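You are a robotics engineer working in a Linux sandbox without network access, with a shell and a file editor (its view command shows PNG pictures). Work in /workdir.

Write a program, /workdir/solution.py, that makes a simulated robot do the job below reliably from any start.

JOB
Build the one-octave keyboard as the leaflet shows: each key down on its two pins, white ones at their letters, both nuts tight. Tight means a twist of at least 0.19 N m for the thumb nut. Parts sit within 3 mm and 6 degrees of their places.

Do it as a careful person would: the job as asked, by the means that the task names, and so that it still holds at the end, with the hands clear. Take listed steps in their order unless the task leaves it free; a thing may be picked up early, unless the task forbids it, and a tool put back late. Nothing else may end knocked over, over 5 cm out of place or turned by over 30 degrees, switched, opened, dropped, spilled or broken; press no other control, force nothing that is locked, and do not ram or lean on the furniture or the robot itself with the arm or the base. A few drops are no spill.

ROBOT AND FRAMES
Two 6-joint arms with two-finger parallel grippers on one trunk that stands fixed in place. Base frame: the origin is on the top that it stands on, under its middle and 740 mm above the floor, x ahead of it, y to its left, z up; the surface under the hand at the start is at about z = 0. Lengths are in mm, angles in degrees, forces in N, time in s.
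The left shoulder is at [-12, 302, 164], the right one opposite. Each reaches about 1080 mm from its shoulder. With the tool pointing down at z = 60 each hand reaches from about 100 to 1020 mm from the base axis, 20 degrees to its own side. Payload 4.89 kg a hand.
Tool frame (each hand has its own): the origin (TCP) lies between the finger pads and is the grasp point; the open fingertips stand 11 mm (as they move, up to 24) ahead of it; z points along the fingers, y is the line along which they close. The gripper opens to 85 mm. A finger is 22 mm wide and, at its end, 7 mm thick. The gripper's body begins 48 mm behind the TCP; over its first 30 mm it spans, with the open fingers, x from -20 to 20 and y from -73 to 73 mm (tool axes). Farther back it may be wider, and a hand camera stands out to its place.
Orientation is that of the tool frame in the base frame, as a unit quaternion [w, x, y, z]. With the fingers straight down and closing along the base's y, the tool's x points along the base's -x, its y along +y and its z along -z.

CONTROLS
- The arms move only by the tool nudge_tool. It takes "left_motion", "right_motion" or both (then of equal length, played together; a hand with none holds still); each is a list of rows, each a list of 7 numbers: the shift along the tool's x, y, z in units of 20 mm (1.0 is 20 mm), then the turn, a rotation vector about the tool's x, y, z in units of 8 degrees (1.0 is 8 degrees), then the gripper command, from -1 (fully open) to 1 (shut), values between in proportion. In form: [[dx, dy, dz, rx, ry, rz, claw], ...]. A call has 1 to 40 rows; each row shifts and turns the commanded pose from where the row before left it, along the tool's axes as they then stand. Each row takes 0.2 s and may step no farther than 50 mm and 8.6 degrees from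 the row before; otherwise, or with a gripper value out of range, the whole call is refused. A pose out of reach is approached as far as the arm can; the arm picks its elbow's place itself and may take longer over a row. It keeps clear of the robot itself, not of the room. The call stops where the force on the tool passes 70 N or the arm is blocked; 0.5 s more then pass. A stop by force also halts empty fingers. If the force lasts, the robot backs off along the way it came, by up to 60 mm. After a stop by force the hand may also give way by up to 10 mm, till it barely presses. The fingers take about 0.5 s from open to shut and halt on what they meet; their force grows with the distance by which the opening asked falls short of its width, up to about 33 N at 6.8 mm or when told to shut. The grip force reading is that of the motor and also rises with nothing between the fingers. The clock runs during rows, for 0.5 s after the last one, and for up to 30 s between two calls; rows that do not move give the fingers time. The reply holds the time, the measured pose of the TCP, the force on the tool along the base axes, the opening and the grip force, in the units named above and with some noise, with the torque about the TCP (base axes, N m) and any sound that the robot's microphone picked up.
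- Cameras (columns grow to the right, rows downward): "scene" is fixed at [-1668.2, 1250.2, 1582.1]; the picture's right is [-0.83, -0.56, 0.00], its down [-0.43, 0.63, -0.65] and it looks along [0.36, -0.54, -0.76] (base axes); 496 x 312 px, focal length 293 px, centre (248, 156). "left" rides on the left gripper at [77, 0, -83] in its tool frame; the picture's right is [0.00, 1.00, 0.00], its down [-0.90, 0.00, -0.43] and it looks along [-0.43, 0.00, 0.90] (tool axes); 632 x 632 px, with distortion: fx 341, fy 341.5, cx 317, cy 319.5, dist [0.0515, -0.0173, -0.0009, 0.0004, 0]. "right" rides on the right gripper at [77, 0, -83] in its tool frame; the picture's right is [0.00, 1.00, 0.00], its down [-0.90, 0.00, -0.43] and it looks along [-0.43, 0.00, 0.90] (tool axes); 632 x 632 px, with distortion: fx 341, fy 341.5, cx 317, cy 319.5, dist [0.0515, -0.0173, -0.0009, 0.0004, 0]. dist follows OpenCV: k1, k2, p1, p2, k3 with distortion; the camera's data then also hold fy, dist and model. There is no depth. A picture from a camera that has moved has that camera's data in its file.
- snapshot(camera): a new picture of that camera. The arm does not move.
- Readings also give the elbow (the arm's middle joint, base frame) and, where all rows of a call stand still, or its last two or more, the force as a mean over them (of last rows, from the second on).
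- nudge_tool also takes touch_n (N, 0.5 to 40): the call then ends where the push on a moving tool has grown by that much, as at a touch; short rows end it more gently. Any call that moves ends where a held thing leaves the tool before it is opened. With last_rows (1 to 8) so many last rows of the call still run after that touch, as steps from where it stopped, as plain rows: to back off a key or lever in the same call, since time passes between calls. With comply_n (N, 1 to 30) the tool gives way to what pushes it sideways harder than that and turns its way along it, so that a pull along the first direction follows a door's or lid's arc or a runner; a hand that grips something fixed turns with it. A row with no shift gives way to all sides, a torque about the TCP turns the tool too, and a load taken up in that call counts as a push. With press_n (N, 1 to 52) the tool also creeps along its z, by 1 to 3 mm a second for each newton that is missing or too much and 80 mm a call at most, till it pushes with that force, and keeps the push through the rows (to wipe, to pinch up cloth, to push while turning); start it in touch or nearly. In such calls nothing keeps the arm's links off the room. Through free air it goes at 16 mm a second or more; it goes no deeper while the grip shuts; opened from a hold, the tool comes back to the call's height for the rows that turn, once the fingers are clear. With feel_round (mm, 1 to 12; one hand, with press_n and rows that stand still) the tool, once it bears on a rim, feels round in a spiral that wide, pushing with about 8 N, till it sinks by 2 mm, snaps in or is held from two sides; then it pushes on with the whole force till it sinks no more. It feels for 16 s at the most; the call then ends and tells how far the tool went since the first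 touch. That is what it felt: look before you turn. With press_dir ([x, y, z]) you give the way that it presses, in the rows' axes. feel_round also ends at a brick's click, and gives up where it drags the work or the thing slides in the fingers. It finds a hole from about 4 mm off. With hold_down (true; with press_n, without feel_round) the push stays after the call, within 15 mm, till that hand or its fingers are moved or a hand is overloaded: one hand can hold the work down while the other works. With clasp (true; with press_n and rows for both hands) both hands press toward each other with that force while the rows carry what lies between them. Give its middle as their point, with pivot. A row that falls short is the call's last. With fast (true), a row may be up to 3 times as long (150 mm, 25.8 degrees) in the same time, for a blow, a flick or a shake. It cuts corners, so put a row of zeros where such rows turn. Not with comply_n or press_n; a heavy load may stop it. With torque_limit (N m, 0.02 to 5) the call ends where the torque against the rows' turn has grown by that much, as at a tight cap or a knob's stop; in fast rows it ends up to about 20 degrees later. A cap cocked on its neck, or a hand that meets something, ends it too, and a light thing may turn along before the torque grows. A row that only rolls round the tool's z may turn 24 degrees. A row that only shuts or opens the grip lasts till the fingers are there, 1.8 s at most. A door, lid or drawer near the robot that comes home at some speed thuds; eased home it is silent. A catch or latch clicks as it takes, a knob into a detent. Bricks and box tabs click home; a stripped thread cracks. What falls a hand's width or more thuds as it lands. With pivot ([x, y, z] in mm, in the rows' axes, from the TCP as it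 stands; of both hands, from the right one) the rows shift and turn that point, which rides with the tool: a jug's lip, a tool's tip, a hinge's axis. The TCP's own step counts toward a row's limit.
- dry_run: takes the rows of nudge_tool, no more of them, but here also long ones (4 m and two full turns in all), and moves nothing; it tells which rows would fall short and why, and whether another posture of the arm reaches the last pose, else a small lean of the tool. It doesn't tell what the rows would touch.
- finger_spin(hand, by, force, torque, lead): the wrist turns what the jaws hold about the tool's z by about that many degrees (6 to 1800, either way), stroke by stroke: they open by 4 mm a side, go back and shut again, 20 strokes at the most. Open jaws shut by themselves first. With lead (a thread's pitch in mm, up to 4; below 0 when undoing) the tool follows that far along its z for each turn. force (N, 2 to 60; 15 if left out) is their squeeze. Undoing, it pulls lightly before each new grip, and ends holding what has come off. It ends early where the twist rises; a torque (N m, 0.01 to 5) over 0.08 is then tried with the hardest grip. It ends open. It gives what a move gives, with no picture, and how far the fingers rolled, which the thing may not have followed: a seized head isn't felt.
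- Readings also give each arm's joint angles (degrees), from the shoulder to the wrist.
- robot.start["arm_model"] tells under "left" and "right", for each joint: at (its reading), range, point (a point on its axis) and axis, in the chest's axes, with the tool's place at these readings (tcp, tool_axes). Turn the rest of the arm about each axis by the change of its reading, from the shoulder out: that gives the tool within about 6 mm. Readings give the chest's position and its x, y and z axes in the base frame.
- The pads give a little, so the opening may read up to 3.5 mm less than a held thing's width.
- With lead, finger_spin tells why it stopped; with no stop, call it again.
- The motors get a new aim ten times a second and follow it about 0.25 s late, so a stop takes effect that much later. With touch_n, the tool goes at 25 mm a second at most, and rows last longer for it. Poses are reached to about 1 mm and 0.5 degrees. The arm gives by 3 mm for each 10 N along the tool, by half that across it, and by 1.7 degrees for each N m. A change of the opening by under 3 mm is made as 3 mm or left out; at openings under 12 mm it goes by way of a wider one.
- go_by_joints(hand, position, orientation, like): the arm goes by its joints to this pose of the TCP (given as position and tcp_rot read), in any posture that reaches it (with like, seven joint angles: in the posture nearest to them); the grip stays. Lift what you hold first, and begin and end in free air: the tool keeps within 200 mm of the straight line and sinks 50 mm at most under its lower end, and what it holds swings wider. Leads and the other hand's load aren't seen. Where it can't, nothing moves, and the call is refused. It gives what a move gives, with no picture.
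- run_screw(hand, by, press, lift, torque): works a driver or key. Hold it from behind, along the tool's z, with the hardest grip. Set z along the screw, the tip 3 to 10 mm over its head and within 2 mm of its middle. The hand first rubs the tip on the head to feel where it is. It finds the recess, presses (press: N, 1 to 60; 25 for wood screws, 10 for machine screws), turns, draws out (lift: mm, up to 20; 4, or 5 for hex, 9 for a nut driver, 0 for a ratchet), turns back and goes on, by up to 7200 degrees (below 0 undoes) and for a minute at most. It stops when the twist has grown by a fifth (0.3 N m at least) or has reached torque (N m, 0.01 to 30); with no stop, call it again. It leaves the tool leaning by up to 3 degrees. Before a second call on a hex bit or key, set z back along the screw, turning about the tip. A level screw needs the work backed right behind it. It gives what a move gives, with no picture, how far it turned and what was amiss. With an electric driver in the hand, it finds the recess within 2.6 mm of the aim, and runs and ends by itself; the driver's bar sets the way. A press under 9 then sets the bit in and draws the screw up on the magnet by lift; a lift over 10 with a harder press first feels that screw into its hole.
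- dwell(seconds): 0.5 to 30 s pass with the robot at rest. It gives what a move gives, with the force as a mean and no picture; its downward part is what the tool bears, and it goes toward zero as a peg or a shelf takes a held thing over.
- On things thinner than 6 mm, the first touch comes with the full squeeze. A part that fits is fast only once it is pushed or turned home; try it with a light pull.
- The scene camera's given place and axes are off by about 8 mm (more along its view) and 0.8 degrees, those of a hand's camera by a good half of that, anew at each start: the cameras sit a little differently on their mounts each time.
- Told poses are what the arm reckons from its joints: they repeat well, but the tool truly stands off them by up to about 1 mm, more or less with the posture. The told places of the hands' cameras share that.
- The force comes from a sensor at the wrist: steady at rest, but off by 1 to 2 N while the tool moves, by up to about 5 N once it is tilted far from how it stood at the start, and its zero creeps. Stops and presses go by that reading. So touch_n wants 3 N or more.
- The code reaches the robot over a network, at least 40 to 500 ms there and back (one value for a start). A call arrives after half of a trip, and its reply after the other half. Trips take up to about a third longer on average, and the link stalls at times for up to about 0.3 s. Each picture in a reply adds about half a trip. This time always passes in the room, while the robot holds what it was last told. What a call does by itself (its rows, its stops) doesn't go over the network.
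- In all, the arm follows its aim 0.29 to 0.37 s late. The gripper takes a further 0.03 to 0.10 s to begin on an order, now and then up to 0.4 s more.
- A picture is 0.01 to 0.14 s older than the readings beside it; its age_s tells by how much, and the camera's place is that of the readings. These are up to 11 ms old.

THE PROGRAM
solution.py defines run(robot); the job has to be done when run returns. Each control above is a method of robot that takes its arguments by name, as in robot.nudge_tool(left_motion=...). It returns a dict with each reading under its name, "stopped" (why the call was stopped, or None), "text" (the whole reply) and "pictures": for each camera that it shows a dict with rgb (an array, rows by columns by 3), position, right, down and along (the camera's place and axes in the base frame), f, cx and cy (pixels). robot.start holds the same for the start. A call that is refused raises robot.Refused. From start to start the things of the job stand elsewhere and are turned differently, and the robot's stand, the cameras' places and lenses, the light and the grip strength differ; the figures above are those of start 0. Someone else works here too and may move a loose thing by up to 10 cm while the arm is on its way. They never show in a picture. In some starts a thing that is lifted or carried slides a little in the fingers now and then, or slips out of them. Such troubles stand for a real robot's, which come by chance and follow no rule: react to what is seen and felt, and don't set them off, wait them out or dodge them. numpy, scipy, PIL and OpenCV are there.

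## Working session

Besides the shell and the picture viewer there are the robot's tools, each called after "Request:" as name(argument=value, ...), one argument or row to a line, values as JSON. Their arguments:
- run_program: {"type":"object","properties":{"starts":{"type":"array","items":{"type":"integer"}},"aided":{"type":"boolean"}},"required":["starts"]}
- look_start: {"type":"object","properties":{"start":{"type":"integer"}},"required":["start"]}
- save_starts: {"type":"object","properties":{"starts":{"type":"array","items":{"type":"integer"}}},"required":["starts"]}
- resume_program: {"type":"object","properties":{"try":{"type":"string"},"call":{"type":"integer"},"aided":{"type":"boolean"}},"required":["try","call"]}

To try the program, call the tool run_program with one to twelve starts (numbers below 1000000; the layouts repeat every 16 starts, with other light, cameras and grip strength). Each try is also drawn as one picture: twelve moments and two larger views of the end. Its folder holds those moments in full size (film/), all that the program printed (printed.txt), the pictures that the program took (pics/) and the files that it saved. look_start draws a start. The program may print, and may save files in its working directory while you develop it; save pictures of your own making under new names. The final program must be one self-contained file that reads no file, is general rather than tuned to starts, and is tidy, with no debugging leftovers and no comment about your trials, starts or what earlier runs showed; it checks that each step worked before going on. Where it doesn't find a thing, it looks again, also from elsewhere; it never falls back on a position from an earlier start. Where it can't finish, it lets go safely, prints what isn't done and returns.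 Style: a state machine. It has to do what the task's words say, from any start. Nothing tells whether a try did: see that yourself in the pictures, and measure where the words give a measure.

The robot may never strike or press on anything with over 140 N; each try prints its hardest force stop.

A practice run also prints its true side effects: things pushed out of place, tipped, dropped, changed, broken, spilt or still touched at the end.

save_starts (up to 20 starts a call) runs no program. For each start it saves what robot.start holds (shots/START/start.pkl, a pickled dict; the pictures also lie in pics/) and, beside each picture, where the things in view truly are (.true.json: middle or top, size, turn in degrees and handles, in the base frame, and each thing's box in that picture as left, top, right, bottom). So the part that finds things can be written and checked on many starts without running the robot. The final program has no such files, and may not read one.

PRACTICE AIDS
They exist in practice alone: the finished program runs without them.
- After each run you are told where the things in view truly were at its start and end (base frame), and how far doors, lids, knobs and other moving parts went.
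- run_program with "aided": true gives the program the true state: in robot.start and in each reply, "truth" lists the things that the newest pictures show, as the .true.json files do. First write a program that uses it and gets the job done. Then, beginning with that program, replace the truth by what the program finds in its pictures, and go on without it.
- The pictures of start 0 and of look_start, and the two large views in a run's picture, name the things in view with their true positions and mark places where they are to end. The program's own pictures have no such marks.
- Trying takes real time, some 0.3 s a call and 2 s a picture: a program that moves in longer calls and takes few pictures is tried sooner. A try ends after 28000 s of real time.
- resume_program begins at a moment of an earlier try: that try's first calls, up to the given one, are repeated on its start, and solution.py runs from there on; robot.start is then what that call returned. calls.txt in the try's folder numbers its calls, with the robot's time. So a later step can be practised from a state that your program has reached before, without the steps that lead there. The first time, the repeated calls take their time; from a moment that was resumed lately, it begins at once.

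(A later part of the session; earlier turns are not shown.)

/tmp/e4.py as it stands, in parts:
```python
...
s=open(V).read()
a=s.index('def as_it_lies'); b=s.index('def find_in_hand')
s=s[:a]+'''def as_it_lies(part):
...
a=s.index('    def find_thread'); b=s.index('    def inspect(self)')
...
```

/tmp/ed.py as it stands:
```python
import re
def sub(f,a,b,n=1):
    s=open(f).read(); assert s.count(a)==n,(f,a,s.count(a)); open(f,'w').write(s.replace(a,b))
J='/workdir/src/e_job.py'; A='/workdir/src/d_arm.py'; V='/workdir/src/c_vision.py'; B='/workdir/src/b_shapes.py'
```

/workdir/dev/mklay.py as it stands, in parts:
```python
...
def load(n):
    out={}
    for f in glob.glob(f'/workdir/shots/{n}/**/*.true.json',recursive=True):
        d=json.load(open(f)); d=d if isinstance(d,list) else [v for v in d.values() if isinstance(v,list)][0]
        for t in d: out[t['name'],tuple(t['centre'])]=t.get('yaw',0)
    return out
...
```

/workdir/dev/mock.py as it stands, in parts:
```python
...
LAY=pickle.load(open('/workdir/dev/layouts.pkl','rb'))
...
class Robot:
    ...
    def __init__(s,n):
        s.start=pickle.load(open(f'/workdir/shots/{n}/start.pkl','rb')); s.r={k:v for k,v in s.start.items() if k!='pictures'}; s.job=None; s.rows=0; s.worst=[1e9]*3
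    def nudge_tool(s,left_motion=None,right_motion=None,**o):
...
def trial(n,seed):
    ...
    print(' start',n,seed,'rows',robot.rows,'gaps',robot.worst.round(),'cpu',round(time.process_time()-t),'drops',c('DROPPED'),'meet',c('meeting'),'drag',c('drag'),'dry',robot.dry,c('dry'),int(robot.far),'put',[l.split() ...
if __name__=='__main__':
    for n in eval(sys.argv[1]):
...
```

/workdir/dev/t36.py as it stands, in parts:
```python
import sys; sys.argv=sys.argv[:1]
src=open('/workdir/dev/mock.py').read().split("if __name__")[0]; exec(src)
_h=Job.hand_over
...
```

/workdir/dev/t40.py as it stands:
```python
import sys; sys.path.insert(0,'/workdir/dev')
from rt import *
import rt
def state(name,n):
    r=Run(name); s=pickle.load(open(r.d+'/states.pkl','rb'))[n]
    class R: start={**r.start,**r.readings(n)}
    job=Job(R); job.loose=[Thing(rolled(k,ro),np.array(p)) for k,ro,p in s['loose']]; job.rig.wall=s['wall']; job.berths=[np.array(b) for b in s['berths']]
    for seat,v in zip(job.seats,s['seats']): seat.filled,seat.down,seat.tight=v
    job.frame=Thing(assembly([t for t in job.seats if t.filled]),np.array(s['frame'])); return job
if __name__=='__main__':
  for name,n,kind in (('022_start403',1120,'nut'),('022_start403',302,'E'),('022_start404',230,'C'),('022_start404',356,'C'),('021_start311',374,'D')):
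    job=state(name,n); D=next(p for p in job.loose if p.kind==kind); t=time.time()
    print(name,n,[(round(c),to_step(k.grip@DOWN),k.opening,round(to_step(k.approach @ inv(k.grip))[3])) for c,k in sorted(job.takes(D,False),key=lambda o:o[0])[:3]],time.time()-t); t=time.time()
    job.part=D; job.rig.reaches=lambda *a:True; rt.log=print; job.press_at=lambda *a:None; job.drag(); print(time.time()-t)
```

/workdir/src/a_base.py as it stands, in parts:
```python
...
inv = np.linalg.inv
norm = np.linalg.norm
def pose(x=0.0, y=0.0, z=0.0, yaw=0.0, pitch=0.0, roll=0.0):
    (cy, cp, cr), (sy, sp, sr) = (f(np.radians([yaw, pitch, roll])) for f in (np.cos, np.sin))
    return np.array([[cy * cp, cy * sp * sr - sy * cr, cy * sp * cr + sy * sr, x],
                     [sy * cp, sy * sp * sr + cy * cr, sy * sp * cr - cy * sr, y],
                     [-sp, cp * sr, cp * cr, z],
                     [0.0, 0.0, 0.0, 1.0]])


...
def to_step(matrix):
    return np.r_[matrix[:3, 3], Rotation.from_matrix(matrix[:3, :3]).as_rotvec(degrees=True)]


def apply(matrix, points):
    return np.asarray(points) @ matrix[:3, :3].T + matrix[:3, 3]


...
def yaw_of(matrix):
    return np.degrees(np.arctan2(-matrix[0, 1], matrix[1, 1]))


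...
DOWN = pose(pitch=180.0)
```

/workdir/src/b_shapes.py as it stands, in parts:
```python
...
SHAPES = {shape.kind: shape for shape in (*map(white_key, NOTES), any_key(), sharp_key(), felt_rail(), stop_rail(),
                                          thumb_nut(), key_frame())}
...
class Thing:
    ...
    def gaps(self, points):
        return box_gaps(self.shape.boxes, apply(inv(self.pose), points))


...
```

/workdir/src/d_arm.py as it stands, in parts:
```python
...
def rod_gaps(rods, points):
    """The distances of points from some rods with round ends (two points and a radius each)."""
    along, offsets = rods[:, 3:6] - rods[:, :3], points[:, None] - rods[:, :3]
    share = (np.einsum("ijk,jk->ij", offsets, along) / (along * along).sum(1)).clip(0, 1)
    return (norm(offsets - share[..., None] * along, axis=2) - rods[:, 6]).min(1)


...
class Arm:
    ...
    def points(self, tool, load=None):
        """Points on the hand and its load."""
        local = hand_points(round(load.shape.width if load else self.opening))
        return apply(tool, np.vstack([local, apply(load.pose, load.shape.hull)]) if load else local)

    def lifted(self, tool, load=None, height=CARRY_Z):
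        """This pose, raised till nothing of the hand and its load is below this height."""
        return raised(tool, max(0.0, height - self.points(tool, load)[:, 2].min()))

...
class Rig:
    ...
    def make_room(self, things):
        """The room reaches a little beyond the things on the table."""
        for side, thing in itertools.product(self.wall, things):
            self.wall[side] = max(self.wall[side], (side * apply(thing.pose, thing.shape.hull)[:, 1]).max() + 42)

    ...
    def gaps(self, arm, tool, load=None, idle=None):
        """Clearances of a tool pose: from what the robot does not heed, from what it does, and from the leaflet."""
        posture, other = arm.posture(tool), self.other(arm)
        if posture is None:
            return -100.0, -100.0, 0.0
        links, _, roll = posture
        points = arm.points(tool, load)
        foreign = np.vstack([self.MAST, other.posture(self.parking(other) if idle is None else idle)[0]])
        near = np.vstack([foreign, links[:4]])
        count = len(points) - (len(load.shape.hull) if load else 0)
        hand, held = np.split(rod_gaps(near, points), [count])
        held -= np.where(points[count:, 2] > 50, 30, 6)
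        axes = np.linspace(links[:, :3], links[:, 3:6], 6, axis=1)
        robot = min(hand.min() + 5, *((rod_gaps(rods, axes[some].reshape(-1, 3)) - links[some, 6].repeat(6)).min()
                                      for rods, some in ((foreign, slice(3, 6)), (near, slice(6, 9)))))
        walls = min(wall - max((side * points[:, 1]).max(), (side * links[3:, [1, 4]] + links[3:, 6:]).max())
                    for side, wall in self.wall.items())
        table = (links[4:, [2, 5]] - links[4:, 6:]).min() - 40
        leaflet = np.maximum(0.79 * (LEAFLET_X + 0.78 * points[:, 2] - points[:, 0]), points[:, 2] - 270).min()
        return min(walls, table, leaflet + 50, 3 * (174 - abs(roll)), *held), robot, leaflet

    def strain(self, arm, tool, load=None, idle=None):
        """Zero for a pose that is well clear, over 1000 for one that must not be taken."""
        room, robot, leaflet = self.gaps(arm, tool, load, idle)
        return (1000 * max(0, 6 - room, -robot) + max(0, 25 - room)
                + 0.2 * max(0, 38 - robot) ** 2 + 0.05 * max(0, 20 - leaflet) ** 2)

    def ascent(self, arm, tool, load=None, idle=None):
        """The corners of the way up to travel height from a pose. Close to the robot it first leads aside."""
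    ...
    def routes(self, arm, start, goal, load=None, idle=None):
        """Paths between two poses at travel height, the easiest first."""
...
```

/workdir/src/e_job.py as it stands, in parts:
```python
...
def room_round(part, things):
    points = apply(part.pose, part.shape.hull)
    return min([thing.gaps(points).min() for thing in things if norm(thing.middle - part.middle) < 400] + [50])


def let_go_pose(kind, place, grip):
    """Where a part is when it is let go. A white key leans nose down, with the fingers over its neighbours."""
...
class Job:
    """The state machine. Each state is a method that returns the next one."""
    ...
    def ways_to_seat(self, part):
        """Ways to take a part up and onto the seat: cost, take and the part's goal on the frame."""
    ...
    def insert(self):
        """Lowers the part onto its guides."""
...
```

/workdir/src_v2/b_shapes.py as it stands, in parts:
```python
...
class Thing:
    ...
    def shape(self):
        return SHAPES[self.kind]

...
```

```bash
cd /workdir; grep -h "plan right B\|plan left B" runs/02[012]_*/log.txt | cut -c1-140 | awk '{$1=""; print}' | head -40; grep -n "===== the key B" runs/022_start402/log.txt; grep -c "no free way" runs/02[012]_*/log.txt | grep -v ":0"
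```

```text
 plan right B [ 381.73 -437.12 9. ] [62. 0. 31.5 0. -0. 0. ] False 0.0
 plan right B [ 336.67 -631.91 9. ] [62. 0. 31.5 0. -0. 0. ] False 0.0
 plan right B [ 322.14 -491.49 9. ] [62. 0. 31.5 0. -0. 0. ] False -0.0
 plan right B [ 340.87 -625.63 9. ] [67.09 0. 30.96 0. 12. 0. ] False 0.0
 plan right B [ 338.49 -567.62 9. ] [67.09 0. 30.96 0. 12. 0. ] False -0.0
 plan right B [ 266.5 -540.55 9. ] [62. 0. 31.5 0. -0. 0. ] False 0.0
 plan right B [ 320.52 -535.15 9. ] [62. 0. 31.5 0. -0. 0. ] False 0.0
 plan right B [ 380.32 -391.42 9. ] [62. 0. 31.5 0. -0. 0. ] False 0.0
 plan right B [ 205.29 -843.43 9. ] [62. 0. 31.5 0. -0. 0. ] False 0.0
 plan right B [ 212.25 -843.68 9. ] [78. 0. 31.5 0. -0. 0. ] False -0.0
 plan right B [ 360.62 -536.63 9. ] [62. 0. 31.5 0. -0. 0. ] False 0.0
 plan right B [ 397.55 -640.84 9. ] [62. 0. 31.5 0. -0. 0. ] False 0.0
 plan right B [ 334.5 -396.04 9. ] [62. 0. 31.5 0. -0. 0. ] False 0.0
 plan right B [ 308.87 -528.97 9. ] [62. 0. 31.5 0. -0. 0. ] False 0.0
 plan right B [ 383.74 -436.5 9. ] [62. 0. 31.5 0. -0. 0. ] False 0.0
 plan right B [ 338.57 -633.83 9. ] [62. 0. 31.5 0. -0. 0. ] False 0.0
 plan right B [ 340.82 -625.24 9. ] [67.09 0. 30.96 0. 12. 0. ] False 0.0
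 plan right B [ 267.29 -542.11 8.99] [62. 0. 31.5 0. -0. 0. ] False 0.0
 plan right B [ 318.5 -447.48 9. ] [62. 0. 31.5 0. -0. 0. ] False 0.0
 plan right B [ 320.51 -533.64 9. ] [62. 0. 31.5 0. -0. 0. ] False 0.0
 plan right B [ 377.96 -391.25 9. ] [62. 0. 31.5 0. -0. 0. ] False 0.0
 plan right B [ 207.55 -736.89 9. ] [62. 0. 31.5 0. -0. 0. ] False -0.0
 plan right B [ 287.34 -627.96 9. ] [62. 0. 31.5 0. -0. 0. ] False 0.0
 plan right B [ 206.39 -844.61 9. ] [62. 0. 31.5 0. -0. 0. ] False 0.0
 plan right B [ 399.09 -642.73 9. ] [62. 0. 31.5 0. -0. 0. ] False 0.0
 plan right B [ 371.45 -446.63 9. ] [62. 0. 31.5 0. -0. 0. ] False 0.0
 plan right B [ 308.29 -528.85 9. ] [62. 0. 31.5 0. -0. 0. ] False 0.0
171:397 ===== the key B 527.9
runs/022_start406/log.txt:1
```

```bash
cd /workdir; python3 - <<'E'
import cv2,numpy as np
d='runs/023_start514/pics/'
cv2.imwrite('v/s1.png',np.hstack([cv2.imread(d+f) for f in ('421_right.png','425_right.png','466_right.png')]))
E
cat runs/023_start514/pics/425_right.json runs/023_start514/pics/466_right.json | tr -d ' \n' | cut -c1-900
```

```text
{"position":[353.7,-629.3,233.2],"right":[0.0159,0.9999,0.0018],"down":[0.9721,-0.0158,0.2337],"along":[0.2337,-0.002,-0.9723],"f":341.0,"cx":317.0,"cy":319.5,"fy":341.5,"dist":[0.0515,-0.0173,-0.0009,0.0004,0],"model":"radial","age_s":0.024}{"position":[306.2,-362.7,239.5],"right":[-0.0193,0.9998,0.0034],"down":[0.9612,0.0176,0.2754],"along":[0.2753,0.0086,-0.9613],"f":341.0,"cx":317.0,"cy":319.5,"fy":341.5,"dist":[0.0515,-0.0173,-0.0009,0.0004,0],"model":"radial","age_s":0.051}
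```

View /workdir/v/s1.png

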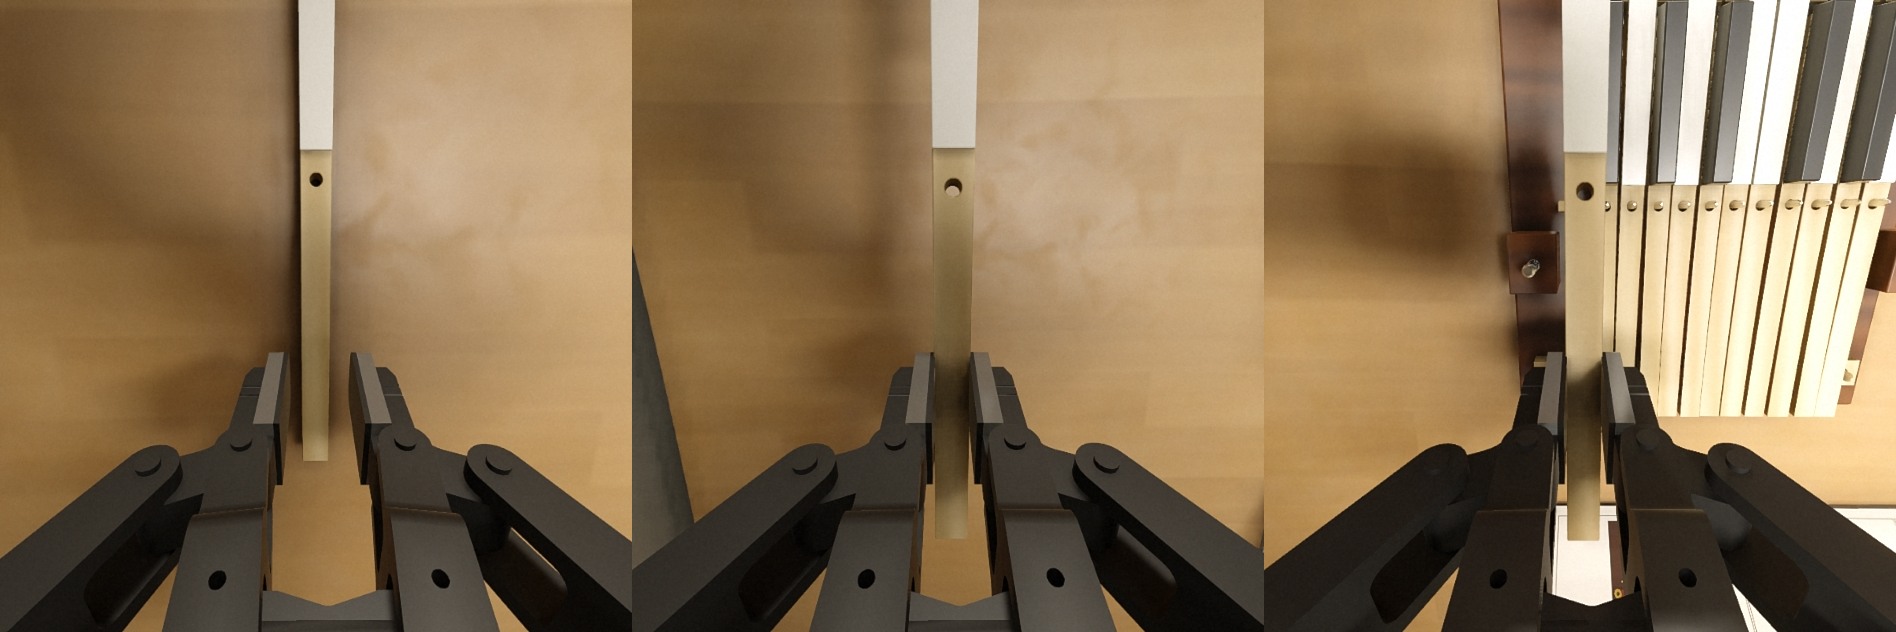

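```bash
cd /workdir; cat > dev/t42.py <<'E'
import sys; sys.path.insert(0,'/workdir/dev')
from t40 import *
job=state('022_start402',397); job.seat=job.seats[12]; rig=job.rig; arm=rig.arms[0]
part=next(p for p in job.loose if p.kind=='B'); print(job.frame.pose[:3,3],yaw_of(job.frame.pose))
for c,take,goal in sorted(job.ways_to_seat(part),key=lambda o:o[0])[:8]:
    grip=take.grip; load=Thing(part.shape,inv(grip)); end=let_go_pose('B',job.frame.pose@goal,grip)@grip; a=take.arm
    up=a.lifted(end,load)
    print(round(c),a.name,to_step(grip@DOWN),np.array(rig.gaps(a,end)),np.array(rig.gaps(a,end,load)),np.array(rig.gaps(a,up,load)),np.array(rig.gaps(a,a.lifted(take.tool,load),load)))
    try:
        print('   ',[x[:3,3] for x in rig.ascent(a,end,load)], [len(r) for r in rig.routes(a,a.lifted(take.tool,load),up,load)])
    except Trouble as t: print(t)
E
python3 dev/t42.py; grep -B6 -A6 "no free way" runs/022_start406/log.txt | cut -c1-170
```

```text
[ 302.64 -287.89    0.  ] 1.312910134788632
71 right [62.   0.  31.5  0.  -0.   0. ] [ 96.35  94.3  127.16] [17.32 94.3  82.76] [  1.48 118.86 127.55] [130.88 197.33  86.96]
the right arm has no free way up
82 right [78.   0.  31.5  0.  -0.   0. ] [ 96.35 105.67 114.53] [ 32.86 105.67  82.33] [  2.86 136.17 127.55] [125.43 205.03  86.96]
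the right arm has no free way up
104 right [95.   0.  31.5  0.  -0.   0. ] [ 96.35 117.89 101.12] [ 37.75 117.89  81.87] [  4.15 154.45 127.55] [120.   213.11  86.96]
the right arm has no free way up
107 right [67.09  0.   30.96  0.   12.    0.  ] [ 95.94 140.23 117.12] [ 17.73 140.23  83.58] [  5.63 148.32 127.55] [112.57 227.1   86.96]
    [array([ 370.03, -361.91,   73.48]), array([ 370.03, -361.91,  144.83])] [8, 9, 9, 9]
109 right [ 62.    0.   31.5   0.   -0.  180. ] [ 32.32  94.3  114.9 ] [17.32 94.3  82.76] [  1.48 139.02 127.55] [130.79 197.33  86.96]
the right arm has no free way up
111 right [ 56.91   0.    30.96   0.   -12.     0.  ] [ 94.4   32.89 130.34] [17.48 32.89 84.16] [ -5.13  88.2  127.55] [133.26 162.33  86.96]
the right arm has no free way up
118 right [ 72.91   0.    30.96   0.   -12.     0.  ] [ 94.4   46.52 117.72] [17.8  46.52 83.73] [ -2.84  98.88 127.55] [133.03 170.22  86.96]
the right arm has no free way up
119 right [83.09  0.   30.96  0.   12.    0.  ] [ 95.94 154.43 104.5 ] [ 17.52 154.43  83.15] [  6.55 164.87 127.55] [108.16 234.11  86.96]
    [array([ 386.01, -361.54,   73.48]), array([ 386.01, -361.54,  145.53])] [8, 10, 10, 10]
52 scan 310 353.31 [310.1 353.4] [595, 596] stop rail(263,408) sharp(245,280) sharp(347,247) felt rail(230,361) sharp(332,210) key(232,173) C(271,-240) A(319,-288) D(320,
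52 ===== the felt rail 58.6
54 plan left felt rail [230.27 361.59   7.  ] [ 39.2    0.    29.15  18.82  -0.   179.01] False 0.0
57 pre-grasp 0.82 [-0.39 -0.22 -0.1 ]
59 width 18.0
61 lifted 0.94 [ 0.95 -0.49 -2.48  0.01 -5.8  -0.34]
62 TROUBLE the left arm has no free way
67 put down felt rail 0 [347.93 347.61   7.  ] 0.4
68 ===== the felt rail 90.3
70 plan left felt rail [347.93 347.61   7.  ] [-12.     0.    27.39   0.    -0.     0.  ] False 0.0
73 pre-grasp 1.0 [-0.45  0.25 -0.07]
75 width 18.0
77 lifted 0.89 [-0.37 -0.29  0.   -0.   -0.   -0.31]
```

```bash
cd /workdir; cat > /tmp/e2.py <<'E'
import sys; sys.path.insert(0,'/tmp')
from ed import *
sub(A,'''        """Clearances of a tool pose: from what the robot does not heed, from what it does, and from the leaflet."""''',
'''        """Clearances of a tool pose: from what the robot does not heed, from what it does, from the leaflet,
        and of a raised load from the robot."""''')
sub(A,'''            return -100.0, -100.0, 0.0
''','''            return -100.0, -100.0, 0.0, 0.0
''')
sub(A,'''        held -= np.where(points[count:, 2] > 50, 30, 6)
''','''        aloft = points[count:, 2] > 50
''')
sub(A,'''        return min(walls, table, leaflet + 50, 3 * (174 - abs(roll)), *held), robot, leaflet''',
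'''        room = min(walls, table, leaflet + 50, 3 * (174 - abs(roll)), *(held - np.where(aloft, 12, 6)))
        return room, robot, leaflet, held[aloft].min(initial=100)''')
sub(A,'''        room, robot, leaflet = self.gaps(arm, tool, load, idle)
        return (1000 * max(0, 6 - room, -robot) + max(0, 25 - room)
''','''        room, robot, leaflet, held = self.gaps(arm, tool, load, idle)
        return (1000 * max(0, 6 - room, -robot) + max(0, 25 - room) + 20 * max(0, 36 - held) + max(0, 55 - held)
''')
sub('/workdir/dev/mock.py','s.worst=[1e9]*3','s.worst=[1e9]*4')
E
python3 /tmp/e2.py; python3 dev/t42.py | head -6; cat dev/mklay.py; grep -c "FRAME MOVED" runs/*/log.txt | grep -v ":0"; python3 - <<'E'
import pickle,numpy as np
L=pickle.load(open('/workdir/dev/layouts.pkl','rb'))
yaw=lambda m:np.degrees(np.arctan2(-m[0,1],m[1,1]))
for n in range(16):
    l=L[n]; f=l['frame']; print(n,'F',f[:2,3].round(),round(yaw(f)),' '.join('%s(%d,%d,%d)'%(k[:2],p[0,3],p[1,3]-(f[1,3] if k!='nut' else 0),yaw(p)) for k,p in sorted(l['parts'],key=lambda a:(a[0]=='nut',a[1][1,3]))))
E
```

```text
[ 302.64 -287.89    0.  ] 1.312910134788632
71 right [62.   0.  31.5  0.  -0.   0. ] [ 96.35  94.3  127.16 100.  ] [35.32 94.3  82.76 47.32] [ 19.48 118.86 127.55  31.48] [130.88 197.33  86.96 100.  ]
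    [array([ 364.92, -362.02,   72.45]), array([ 364.92, -362.02,  145.15])] [8, 10, 10, 10]
82 right [78.   0.  31.5  0.  -0.   0. ] [ 96.35 105.67 114.53 100.  ] [ 37.85 105.67  82.33  62.86] [ 20.86 136.17 127.55  32.86] [125.43 205.03  86.96 100.  ]
    [array([ 380.9 , -361.66,   72.45]), array([ 380.9 , -361.66,  145.85])] [8, 10, 10, 10]
104 right [95.   0.  31.5  0.  -0.   0. ] [ 96.35 117.89 101.12 100.  ] [ 37.75 117.89  81.87  78.77] [ 22.15 154.45 127.55  34.15] [120.   213.11  86.96 100.  ]
import json,glob,pickle
exec(''.join(open(f).read() for f in sorted(glob.glob('/workdir/src/[ab]_*.py'))))
def load(n):
    out={}
    for f in glob.glob(f'/workdir/shots/{n}/**/*.true.json',recursive=True):
        d=json.load(open(f)); d=d if isinstance(d,list) else [v for v in d.values() if isinstance(v,list)][0]
        for t in d: out[t['name'],tuple(t['centre'])]=t.get('yaw',0)
    return out
NUTS={0:[(190,85),(202,216)],1:[(39,-159),(109,-159)],2:[(89,-240),(61,-89)],3:[(50,-128),(145,84)],4:[(139,56),(213,135)],6:[(75,124),(139,3)],8:[(151,-124),(178,-46)],9:[(125,-310),(107,-191)],10:[(99,-100),(60,290)],11:[(69,61),(113,-5)],12:[(8,-164),(74,-293)],13:[(115,-92),(171,-117)],14:[(88,186),(177,118)],15:[(150,27),(171,-34)],5:[(20,-270),(140,-330)],7:[(60,-70),(100,-260)]}
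LAY={}
for n in range(16):
    parts=[]
    for (name,c),yaw in load(n).items():
        k=name[5].upper() if name.startswith('note') else {'sharp key':'sharp','key frame':'frame','thumb nut':'nut'}.get(name,name)
        if k not in SHAPES or k=='nut': continue
        p=pose(c[0],c[1],0,yaw+90*(not k.endswith('rail')))@pose(*-SHAPES[k].middle[:2])
        if k=='frame': F=p
        else: parts.append((k,p))
    parts+={6:[('sharp',pose(234-21,173))],10:[('felt rail',pose(224,203,0,3))],12:[('felt rail',pose(37,-97,0,-5))]}.get(n,[])
    parts+=[('nut',pose(*q)) for q in NUTS.get(n,[(69,61),(102,-204)])]
    LAY[n]=dict(frame=F,parts=parts); print(n,len(parts),end='; ')
pickle.dump(LAY,open('/workdir/dev/layouts.pkl','wb'))
runs/019_start214/log.txt:1
0 F [322. -79.] 1 G(277,-469,1) D(302,-421,-3) B(389,-362,5) E(382,-300,0) A(290,-253,180) C(318,-207,1) F(313,-150,3) sh(315,165,0) sh(326,194,0) sh(310,233,0) sh(320,269,-2) sh(336,317,1) fe(383,375,-179) st(301,449,-174) nu(190,85,0) nu(202,216,0)
1 F [ 314. -296.] 0 G(339,-470,-179) D(200,-402,8) B(343,-341,1) E(341,-295,0) A(260,-249,2) C(341,-185,0) F(327,-143,0) sh(271,156,173) sh(280,216,-2) sh(342,261,0) sh(162,298,3) sh(396,324,-1) fe(266,401,164) st(281,473,-3) nu(39,-159,0) nu(109,-159,0)
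2 F [ 303. -288.] 1 G(240,-485,-1) D(215,-430,-6) B(346,-342,-1) E(327,-301,0) A(327,-251,0) C(299,-192,-1) F(327,-152,0) sh(272,165,1) sh(262,204,-4) sh(344,245,-2) sh(364,284,-1) sh(344,330,-3) fe(284,380,179) st(285,438,11) nu(89,-240,0) nu(61,-89,0)
3 F [ 365. -189.] 2 G(350,-478,10) D(306,-405,0) B(273,-357,1) E(328,-300,2) A(327,-250,0) C(336,-204,-1) F(319,-149,0) sh(282,166,7) sh(338,215,3) sh(326,246,0) sh(344,290,-1) sh(328,326,1) fe(251,379,-177) st(398,455,-177) nu(50,-128,0) nu(145,84,0)
4 F [366. -95.] 0 G(225,-474,-9) D(309,-398,1) B(324,-357,-3) E(351,-295,3) A(383,-243,0) C(327,-191,2) F(327,-144,0) sh(332,160,-5) sh(342,217,0) sh(326,252,0) sh(362,292,2) sh(283,342,-3) fe(351,393,175) st(305,458,3) nu(139,56,0) nu(213,135,0)
5 F [ 333. -183.] 1 G(364,-475,3) D(319,-423,4) B(327,-357,0) E(365,-306,178) A(391,-267,-1) C(421,-209,0) F(349,-158,5) sh(323,152,3) sh(336,202,-4) sh(311,235,0) sh(379,275,2) sh(249,319,3) fe(354,386,-179) st(207,436,178) nu(140,-330,0) nu(20,-270,0)
6 F [364. -26.] 0 G(393,-480,-178) D(327,-423,3) B(385,-370,3) E(332,-311,3) A(327,-263,0) C(278,-209,1) F(264,-152,4) sh(359,158,-3) sh(213,199,0) sh(311,238,-3) sh(326,274,0) sh(267,308,-177) fe(231,388,-3) st(264,436,179) nu(139,3,0) nu(75,124,0)
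7 F [ 363. -382.] 7 G(459,-485,11) D(321,-409,1) B(213,-359,1) E(326,-308,-2) A(336,-255,-2) C(286,-199,-1) F(327,-157,0) sh(326,157,0) sh(368,191,-179) sh(351,234,4) sh(420,279,5) sh(332,329,-4) fe(369,384,177) st(161,438,3) nu(100,-260,0) nu(60,-70,0)
8 F [ 344. -293.] 1 G(339,-461,170) D(296,-387,-3) B(294,-341,1) E(305,-292,3) A(228,-244,0) C(327,-197,0) F(316,-154,-2) sh(367,166,2) sh(344,214,-4) sh(320,259,-3) sh(326,290,0) sh(370,333,0) fe(227,376,-178) st(347,454,1) nu(151,-124,0) nu(178,-46,0)
9 F [ 347. -473.] 3 G(369,-486,-171) D(341,-413,0) B(212,-374,3) E(202,-315,5) A(352,-255,-2) C(293,-200,-2) F(242,-154,2) sh(326,148,0) sh(276,184,6) sh(312,238,-1) sh(235,275,-2) sh(363,311,175) fe(333,359,176) st(376,439,-179) nu(125,-310,0) nu(107,-191,0)
10 F [ 355. -197.] -1 G(333,-446,6) D(257,-388,-1) B(365,-346,-4) E(304,-293,0) A(327,-242,0) C(327,-193,0) F(327,-142,0) sh(332,159,9) sh(310,222,0) sh(350,258,-2) sh(351,297,-1) sh(425,355,-1) fe(224,400,3) st(487,437,-7) nu(99,-100,0) nu(60,290,0)
11 F [349. -79.] -1 G(353,-486,-8) D(307,-407,-2) B(312,-360,-1) E(339,-317,1) A(327,-260,0) C(331,-213,0) F(342,-164,-5) sh(342,148,1) sh(346,200,3) sh(320,249,0) sh(265,281,-1) fe(103,287,-110) sh(370,340,2) st(338,403,167) nu(113,-5,0) nu(69,61,0)
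12 F [ 363. -278.] -1 G(421,-505,-4) D(297,-451,0) B(405,-368,5) E(343,-310,1) A(311,-262,-2) C(327,-212,0) F(321,-159,2) sh(337,160,-1) fe(37,181,-5) sh(326,195,2) sh(336,238,-2) sh(401,279,-2) sh(445,336,0) st(484,422,-20) nu(74,-293,0) nu(8,-164,0)
13 F [ 357. -276.] 2 G(172,-451,1) D(304,-407,1) B(390,-362,-1) E(249,-309,-1) A(327,-263,0) C(336,-209,2) F(354,-161,-1) sh(336,159,-5) sh(291,203,-3) sh(298,239,2) sh(346,277,4) sh(288,315,2) fe(304,356,-179) st(256,414,173) nu(171,-117,0) nu(115,-92,0)
14 F [351. -49.] -1 G(280,-465,9) D(327,-390,0) B(339,-351,-2) E(388,-293,-2) A(327,-240,0) C(309,-190,2) F(327,-140,0) sh(319,167,3) sh(339,206,4) sh(291,248,3) sh(287,311,0) sh(416,341,1) fe(233,408,180) st(300,461,-5) nu(177,118,0) nu(88,186,0)
15 F [ 362. -190.] -2 G(313,-482,-9) D(290,-398,-4) B(315,-344,-2) E(327,-300,0) A(327,-250,0) C(317,-199,-2) F(347,-151,1) sh(314,159,8) sh(331,215,1) sh(309,257,-3) sh(326,287,0) sh(308,322,-2) fe(322,398,-168) st(73,407,42) nu(171,-34,0) nu(150,27,0)
```

```bash
cd /workdir; cat > dev/fuzz.py <<'E'
import sys; args=sys.argv[1:]; sys.argv=['x','[]','[]']+args[2:]
src=open('/workdir/dev/mock.py').read().replace("if __name__=='__main__':","if False:"); exec(src)
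BASE={n:LAY[n] for n in range(16)}
RODS=np.array([(60,420,0,60,420,100,82),(60,-420,0,60,-420,100,82),(0,0,0,5,0,30,50)],float)
def make(seed):
    rng=np.random.default_rng(seed)
    while True:
        L=BASE[rng.integers(16)]; F=pose(rng.uniform(290,372),rng.uniform(-490,-10),0,rng.normal(0,3.5)); things=[Thing(SHAPES['frame'],F)]
        if rod_gaps(RODS,apply(F,SHAPES['frame'].hull)).min()<0: continue
        for k,p in L['parts']:
            for _ in range(200):
                if k=='nut': q=pose(rng.uniform(5,225),rng.uniform(-335,300))
                elif p[0,3]<130: q=pose(rng.uniform(30,200),rng.uniform(-250,250),0,rng.uniform(0,360))
                else: q=pose(np.clip(335+rng.normal()*rng.choice([20,80]),160,470),p[1,3]-L['frame'][1,3]+F[1,3]+rng.normal(0,4),0,rng.normal(0,4)+180*(rng.random()<.1))
                t=Thing(SHAPES[k],q); pts=np.vstack([apply(q,t.shape.hull),[t.core]])
                if rod_gaps(RODS,pts).min()>0 and room_round(t,things)>9: things.append(t); break
            else: break
        else: return dict(frame=F,parts=[(t.kind,t.pose) for t in things[1:]])
for s in eval(args[0]):
    LAY[s%16]=L=make(s); print('#',s,L['frame'][:2,3].round(),round(yaw_of(L['frame'])),[p[:2,3].round().tolist() for k,p in L['parts'] if k=='nut'],flush=True); trial(s%16,int(args[1]))
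E
(timeout 1700 python3 dev/fuzz.py "range(100,130)" 0 > /tmp/f1.txt 2>&1 &  timeout 1700 python3 dev/fuzz.py "range(130,160)" 0 > /tmp/f2.txt 2>&1; wait); echo done
```

```text
Still running in the background as job /tmp/bash_jobs.1000/f93a56cb9fc6 (pid 9549).
```

```bash
cat /tmp/f1.txt /tmp/f2.txt | grep -v "^The keyboard is built\|^The step" | cut -c1-260 | paste - - | sed 's/rows //; s/drops 0 meet 0//' | cut -c1-250
```

```text
# 100 [ 339. -351.] 2 [[78.0, 235.0], [151.0, -213.0]]	 start 4 0 1644 gaps [-13.  42. -63.  59.] cpu 36  drag 0 dry 162 0 1588 put ['nut', 'nut'] lean [('G', '-10.0')] []
# 101 [ 319. -113.] 3 [[193.0, 295.0], [55.0, 218.0]]	 start 5 0 1566 gaps [ 17.  36. -30.  50.] cpu 28  drag 0 dry 162 0 1444 put ['nut', 'nut'] lean [] []
# 102 [338. -95.] -4 [[30.0, -96.0], [102.0, 205.0]]	 start 6 0 1529 gaps [  6.  29. -24.  44.] cpu 29  drag 0 dry 159 0 1497 put ['nut'] lean [('G', '-10.0')] []
# 103 [ 308. -403.] -4 [[124.0, -100.0], [25.0, -165.0]]	Not done: the felt rail, the key C sharp, the key D sharp, the key F sharp, the key G sharp, the key A sharp, the key C, the key D, the key E, the key F, the key G, the key A, the key B, the st
 start 7 0 652 gaps [ 19.  32. 164. 100.] cpu 13  drag 0 dry 121 32 873 put [] lean [] ['the left arm has no free way', 'the left arm has no free way', 'the left arm has no free way', 'the left arm has no free way', 'the left arm has no free	# 104 [ 
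 start 8 0 1448 gaps [ 26.  29. -14.  66.] cpu 23  drag 0 dry 150 0 1506 put [] lean [('G', '10.0')] []	# 105 [ 371. -444.] 0 [[62.0, -161.0], [190.0, -137.0]]
 start 9 0 1417 gaps [-13.  33. -63.  92.] cpu 22  drag 0 dry 150 0 1451 put [] lean [('F', '10.0'), ('G', '-10.0')] []	# 106 [ 293. -431.] 10 [[114.0, 256.0], [179.0, 298.0]]
Not done: the felt rail, the key C sharp, the key D sharp, the key F sharp, the key G sharp, the key A sharp, the key C, the key D, the key E, the key F, the key G, the key A, the key B, the stop rail, the left nut, the right nut	 start 10 0 52 gaps 
# 107 [ 329. -249.] 6 [[17.0, -234.0], [195.0, -66.0]]	 start 11 0 1502 gaps [  5.  27. -45.  48.] cpu 32  drag 0 dry 155 0 1426 put ['nut'] lean [('F', '10.0'), ('G', '-10.0')] []
# 108 [ 342. -433.] -4 [[153.0, 57.0], [211.0, 296.0]]	 start 12 0 1591 gaps [ -5.  31. -55.  59.] cpu 41  drag 0 dry 157 0 1427 put ['nut'] lean [('G', '-10.0')] []
# 109 [ 359. -130.] -4 [[59.0, 173.0], [178.0, 265.0]]	 start 13 0 1657 gaps [12. 29. -4. 51.] cpu 90  drag 0 dry 291 128 1799 put ['nut', 'nut'] lean [('F', '10.0')] []
# 110 [ 332. -148.] 0 [[118.0, 253.0], [34.0, 277.0]]	 start 14 0 1609 gaps [-23.  32. -73.  49.] cpu 49  drag 0 dry 164 0 1874 put ['nut', 'nut'] lean [('G', '-10.0')] []
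# 111 [ 304. -247.] -2 [[11.0, 103.0], [127.0, 171.0]]	Not done: the felt rail, the key C sharp, the key D sharp, the key F sharp, the key G sharp, the key A sharp, the key C, the key D, the key E, the key F, the key G, the key A, the key B, the stop
 start 15 0 607 gaps [ 27.  55. 167. 100.] cpu 10  drag 0 dry 121 32 767 put [] lean [] ['the left arm has no free way', 'the left arm has no free way', 'the left arm has no free way', 'the left arm has no free way', 'the left arm has no fre	# 112 [ 
 start 0 0 1603 gaps [-23.  26. -73.  44.] cpu 52  drag 0 dry 159 0 2083 put ['nut'] lean [('G', '-10.0')] []	# 113 [ 302. -421.] -8 [[149.0, -223.0], [33.0, -69.0]]
Not done: the felt rail, the key C sharp, the key D sharp, the key F sharp, the key G sharp, the key A sharp, the key C, the key D, the key E, the key F, the key G, the key A, the key B, the stop rail, the left nut, the right nut	 start 1 0 57 gaps [
# 114 [ 302. -282.] 3 [[35.0, 89.0], [167.0, 222.0]]	Not done: the felt rail, the key C sharp, the key D sharp, the key F sharp, the key G sharp, the key A sharp, the key C, the key D, the key E, the key F, the key G, the key A, the key B, the stop r
 start 2 0 610 gaps [ 27.  56. 169. 100.] cpu 11  drag 0 dry 121 32 800 put [] lean [] ['the left arm has no free way', 'the left arm has no free way', 'the left arm has no free way', 'the left arm has no free way', 'the left arm has no free	# 115 [ 
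 start 3 0 1644 gaps [ 10.  31. -40.  56.] cpu 39  drag 0 dry 169 0 1588 put ['felt', 'nut', 'nut'] lean [] []	# 116 [362. -31.] -6 [[213.0, 288.0], [175.0, 50.0]]
 start 4 0 1581 gaps [14. 29.  3. 51.] cpu 28  drag 0 dry 156 0 1139 put ['nut'] lean [('F', '10.0'), ('G', '-10.0')] []	# 117 [ 303. -200.] 5 [[201.0, 30.0], [82.0, 190.0]]
 start 5 0 1506 gaps [ 6. 37. 11. 49.] cpu 27  drag 0 dry 159 0 1493 put ['nut'] lean [('G', '-10.0')] []	# 118 [ 367. -357.] -7 [[187.0, 132.0], [16.0, -221.0]]
 start 6 0 1499 gaps [  7.  38. -43.  59.] cpu 27  drag 0 dry 155 0 1303 put ['nut'] lean [] []	# 119 [350. -97.] -1 [[156.0, -154.0], [109.0, -44.0]]
# 130 [ 296. -343.] 1 [[94.0, 266.0], [82.0, -260.0]]	Not done: the felt rail, the key C sharp, the key D sharp, the key F sharp, the key G sharp, the key A sharp, the key C, the key D, the key E, the key F, the key G, the key A, the key B, the stop 
 start 2 0 649 gaps [ 27.  30. 173. 100.] cpu 13  drag 0 dry 121 32 866 put [] lean [] ['the left arm has no free way', 'the left arm has no free way', 'the left arm has no free way', 'the left arm has no free way', 'the left arm has no free	# 131 [ 
 start 3 0 1668 gaps [-13.  28. -63.  38.] cpu 75  drag 1 dry 197 0 1390 put ['nut'] lean [('G', '-10.0')] []	# 132 [ 356. -132.] -1 [[123.0, -243.0], [90.0, 139.0]]
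 start 4 0 1455 gaps [ 13.  32. -28.  56.] cpu 31  drag 0 dry 157 0 1365 put ['nut'] lean [('G', '-10.0')] []	# 133 [ 332. -317.] -4 [[41.0, 86.0], [142.0, 57.0]]
 start 5 0 1525 gaps [-13.  32. -63.  46.] cpu 54  drag 0 dry 162 0 1673 put ['nut'] lean [('G', '-10.0')] []	# 134 [ 331. -229.] -2 [[83.0, 166.0], [35.0, 245.0]]
 start 6 0 1677 gaps [ -5.  40. -55.  44.] cpu 74  drag 0 dry 228 64 1839 put ['nut', 'nut'] lean [('G', '10.0')] []	# 135 [313. -58.] -5 [[5.0, 251.0], [44.0, -195.0]]
 start 7 0 1628 gaps [-13.  34. -63.  48.] cpu 57  drag 0 dry 170 6 1792 put ['nut', 'nut'] lean [('G', '10.0')] []	# 136 [ 296. -434.] 6 [[53.0, -188.0], [33.0, 127.0]]
Not done: the felt rail, the key C sharp, the key D sharp, the key F sharp, the key G sharp, the key A sharp, the key C, the key D, the key E, the key F, the key G, the key A, the key B, the stop rail, the left nut, the right nut	 start 8 0 57 gaps [
# 137 [ 313. -285.] 0 [[59.0, -258.0], [219.0, 193.0]]	 start 9 0 1538 gaps [ 23.  32. -26.  39.] cpu 34  drag 0 dry 157 0 1311 put ['nut'] lean [] []
# 138 [ 354. -221.] -4 [[26.0, 130.0], [147.0, 79.0]]	 start 10 0 1563 gaps [  6.  38. -11.  44.] cpu 37  drag 0 dry 160 0 1530 put ['G', 'nut'] lean [('G', '10.0')] []
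# 139 [ 337. -422.] -3 [[71.0, 83.0], [218.0, 263.0]]	 start 11 0 1480 gaps [  5.  30. -45.  49.] cpu 27  drag 0 dry 167 8 1405 put ['nut'] lean [('G', '-10.0')] []
# 140 [ 341. -151.] 9 [[22.0, -114.0], [83.0, 269.0]]	 start 12 0 1582 gaps [ -3.  32. -53.  40.] cpu 29  drag 0 dry 159 0 1729 put ['nut'] lean [] []
# 141 [ 372. -489.] -2 [[204.0, -39.0], [186.0, 102.0]]	 start 13 0 1428 gaps [  3.  38. -47.  79.] cpu 23  drag 0 dry 150 0 1673 put [] lean [('G', '-10.0')] []
# 142 [ 299. -179.] 3 [[111.0, -10.0], [126.0, 85.0]]	 start 14 0 1477 gaps [  6.  32. -30.  50.] cpu 34  drag 0 dry 157 0 1105 put ['G'] lean [('G', '10.0')] []
# 143 [ 370. -247.] 2 [[84.0, 279.0], [35.0, -290.0]]	 start 15 0 1597 gaps [  6.  35. -15.  54.] cpu 34  drag 0 dry 162 0 1809 put ['nut', 'nut'] lean [('G', '-10.0')] []
# 144 [ 295. -346.] 2 [[119.0, 243.0], [178.0, -173.0]]	Not done: the felt rail, the key C sharp, the key D sharp, the key F sharp, the key G sharp, the key A sharp, the key C, the key D, the key E, the key F, the key G, the key A, the key B, the sto
 start 0 0 639 gaps [ 24.  27. 140. 100.] cpu 12  drag 0 dry 121 32 870 put [] lean [] ['the left arm has no free way', 'the left arm has no free way', 'the left arm has no free way', 'the left arm has no free way', 'the left arm has no free	# 145 [3
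```

```bash
cd /workdir; kill -- -$(cat /tmp/bash_jobs.1000/f93a56cb9fc6/pid); cat > dev/t43.py <<'E'
import sys; sys.argv=['x','[]','0']
exec(open('/workdir/dev/fuzz.py').read())
for s in (103,106,111,113,114,130,'1','2'):
    L=make(s) if isinstance(s,int) else BASE[int(s)]; robot=Robot(int(s)%16); job=Job(robot); robot.job=job; job.frame=Thing(SHAPES['frame'],L['frame']); job.rig.make_room([job.frame])
    print(s,L['frame'][:2,3].round())
    for arm in job.rig.arms:
        centre=apply(job.frame.pose,(-15,0,0)); out=centre[:2]-arm.base[:2]; x,y=arm.base[:2]+out*min(1,800/norm(out)); arm.opening=60
        print('  ',arm.name,[[np.round(job.rig.gaps(arm,pose(x+dx,y+dy,z,yaw*sh)@DOWN)[:2]).astype(int).tolist() for sh in (1,.7,.4)[:1+2*bool(yaw)]] for dx,dy,z,yaw in ((-20,0,160,0),(-10,-20,160,70),(75,0,130,0),(-10,20,160,-70))])
E
python3 dev/t43.py; python3 dev/fuzz.py "[114]" 0 v | head -20 | cut -c1-150; grep -h "^[0-9]* dry" runs/02[012]_*/log.txt | cut -c1-260 | sed 's/^[0-9]* dry [0-9]*//' | sed 's/[0-9]\+/N/g' | sort | uniq -c | sort -rn | head
```

```text
103 [ 308. -403.]
   right [[[99, 32]], [[89, 34], [89, 34], [89, 34]], [[68, 120]], [[99, 56], [99, 41], [99, 44]]]
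   left [[[184, 20]], [[115, 56], [150, 54], [172, 47]], [[154, 86]], [[184, 44], [184, 30], [184, 22]]]
106 [ 293. -431.]
   right [[[123, -9]], [[77, 12], [86, 12], [107, 12]], [[76, 105]], [[120, 18], [120, 18], [120, 18]]]
   left [[[183, 11]], [[110, 40], [164, 38], [183, 34]], [[154, 69]], [[184, 29], [184, 16], [184, 12]]]
111 [ 304. -247.]
   right [[[184, 88]], [[184, 112], [184, 93], [184, 83]], [[154, 161]], [[184, 141], [184, 140], [184, 122]]]
   left [[[184, 21]], [[127, 46], [184, 43], [184, 26]], [[154, 93]], [[184, 57], [184, 54], [184, 59]]]
113 [ 302. -421.]
   right [[[184, 12]], [[184, 19], [184, 19], [184, 19]], [[154, 114]], [[184, 42], [184, 33], [184, 35]]]
   left [[[184, 16]], [[113, 48], [176, 46], [184, 41]], [[154, 78]], [[184, 37], [184, 23], [184, 18]]]
114 [ 302. -282.]
   right [[[184, 66]], [[184, 87], [184, 79], [184, 64]], [[154, 148]], [[184, 112], [184, 112], [184, 89]]]
   left [[[184, 24]], [[123, 43], [184, 47], [184, 32]], [[154, 93]], [[184, 44], [184, 47], [184, 36]]]
130 [ 296. -343.]
   right [[[184, 30]], [[184, 57], [184, 55], [184, 47]], [[154, 117]], [[184, 72], [184, 56], [184, 46]]]
   left [[[184, 21]], [[116, 56], [179, 54], [184, 47]], [[154, 88]], [[184, 45], [184, 33], [184, 23]]]
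1 [ 314. -296.]
   right [[[184, 70]], [[184, 94], [184, 88], [184, 71]], [[154, 154]], [[184, 115], [184, 110], [184, 90]]]
   left [[[184, 31]], [[124, 57], [184, 59], [184, 45]], [[154, 104]], [[184, 54], [184, 60], [184, 39]]]
2 [ 303. -288.]
   right [[[184, 65]], [[184, 86], [184, 79], [184, 64]], [[154, 147]], [[184, 110], [184, 108], [184, 86]]]
   left [[[184, 25]], [[123, 45], [184, 48], [184, 34]], [[154, 95]], [[184, 44], [184, 48], [184, 34]]]
# 114 [ 302. -282.] 3 [[35.0, 89.0], [167.0, 222.0]]
calibrated right 1.0 [0. 0. 0. 0. 0. 0.] [ 301.66 -281.98    0.  ] 3.1
scan 310 -462.0 [ 310.   -461.98] [832, 596] C(424,-478) sharp(336,-118) D(337,-715) sharp(345,-81) E(417,-578) F(340,-442) sharp(321,-31) G(328,-775)
scan 310 -642.0 [ 310.   -641.98] [832, 596] C(424,-478) sharp(336,-118) D(337,-715) sharp(345,-81) E(417,-578) F(340,-442) sharp(321,-31) G(328,-775)
dry 19 short
dry 19 short
dry 19 short
dry 19 short
TROUBLE the left arm has no free way
The step survey did not work: the left arm has no free way
calibrated right 1.0 [0. 0. 0. 0. 0. 0.] [ 301.66 -281.98    0.  ] 3.1
scan 310 -462.0 [ 310.   -461.98] [832, 596] C(424,-478) sharp(336,-118) D(337,-715) sharp(345,-81) E(417,-578) F(340,-442) sharp(321,-31) G(328,-775)
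scan 310 -642.0 [ 310.   -641.98] [832, 596] C(424,-478) sharp(336,-118) D(337,-715) sharp(345,-81) E(417,-578) F(340,-442) sharp(321,-31) G(328,-775)
dry 19 short
dry 19 short
dry 19 short
dry 19 short
TROUBLE the left arm has no free way
The step survey did not work: the left arm has no free way
calibrated right 1.0 [0. 0. 0. 0. 0. 0.] [ 301.66 -281.98    0.  ] 3.1
    128  left hand would fall short: row N (row N: the arm would meet the robot's body; short by N.N mm and N.N degrees; another posture of the arm reaches the last pose)
     64  right hand would fall short: row N (row N: the arm would meet the robot's body; short by N.N mm and N.N degrees; another posture of the arm reaches the last pose)
```

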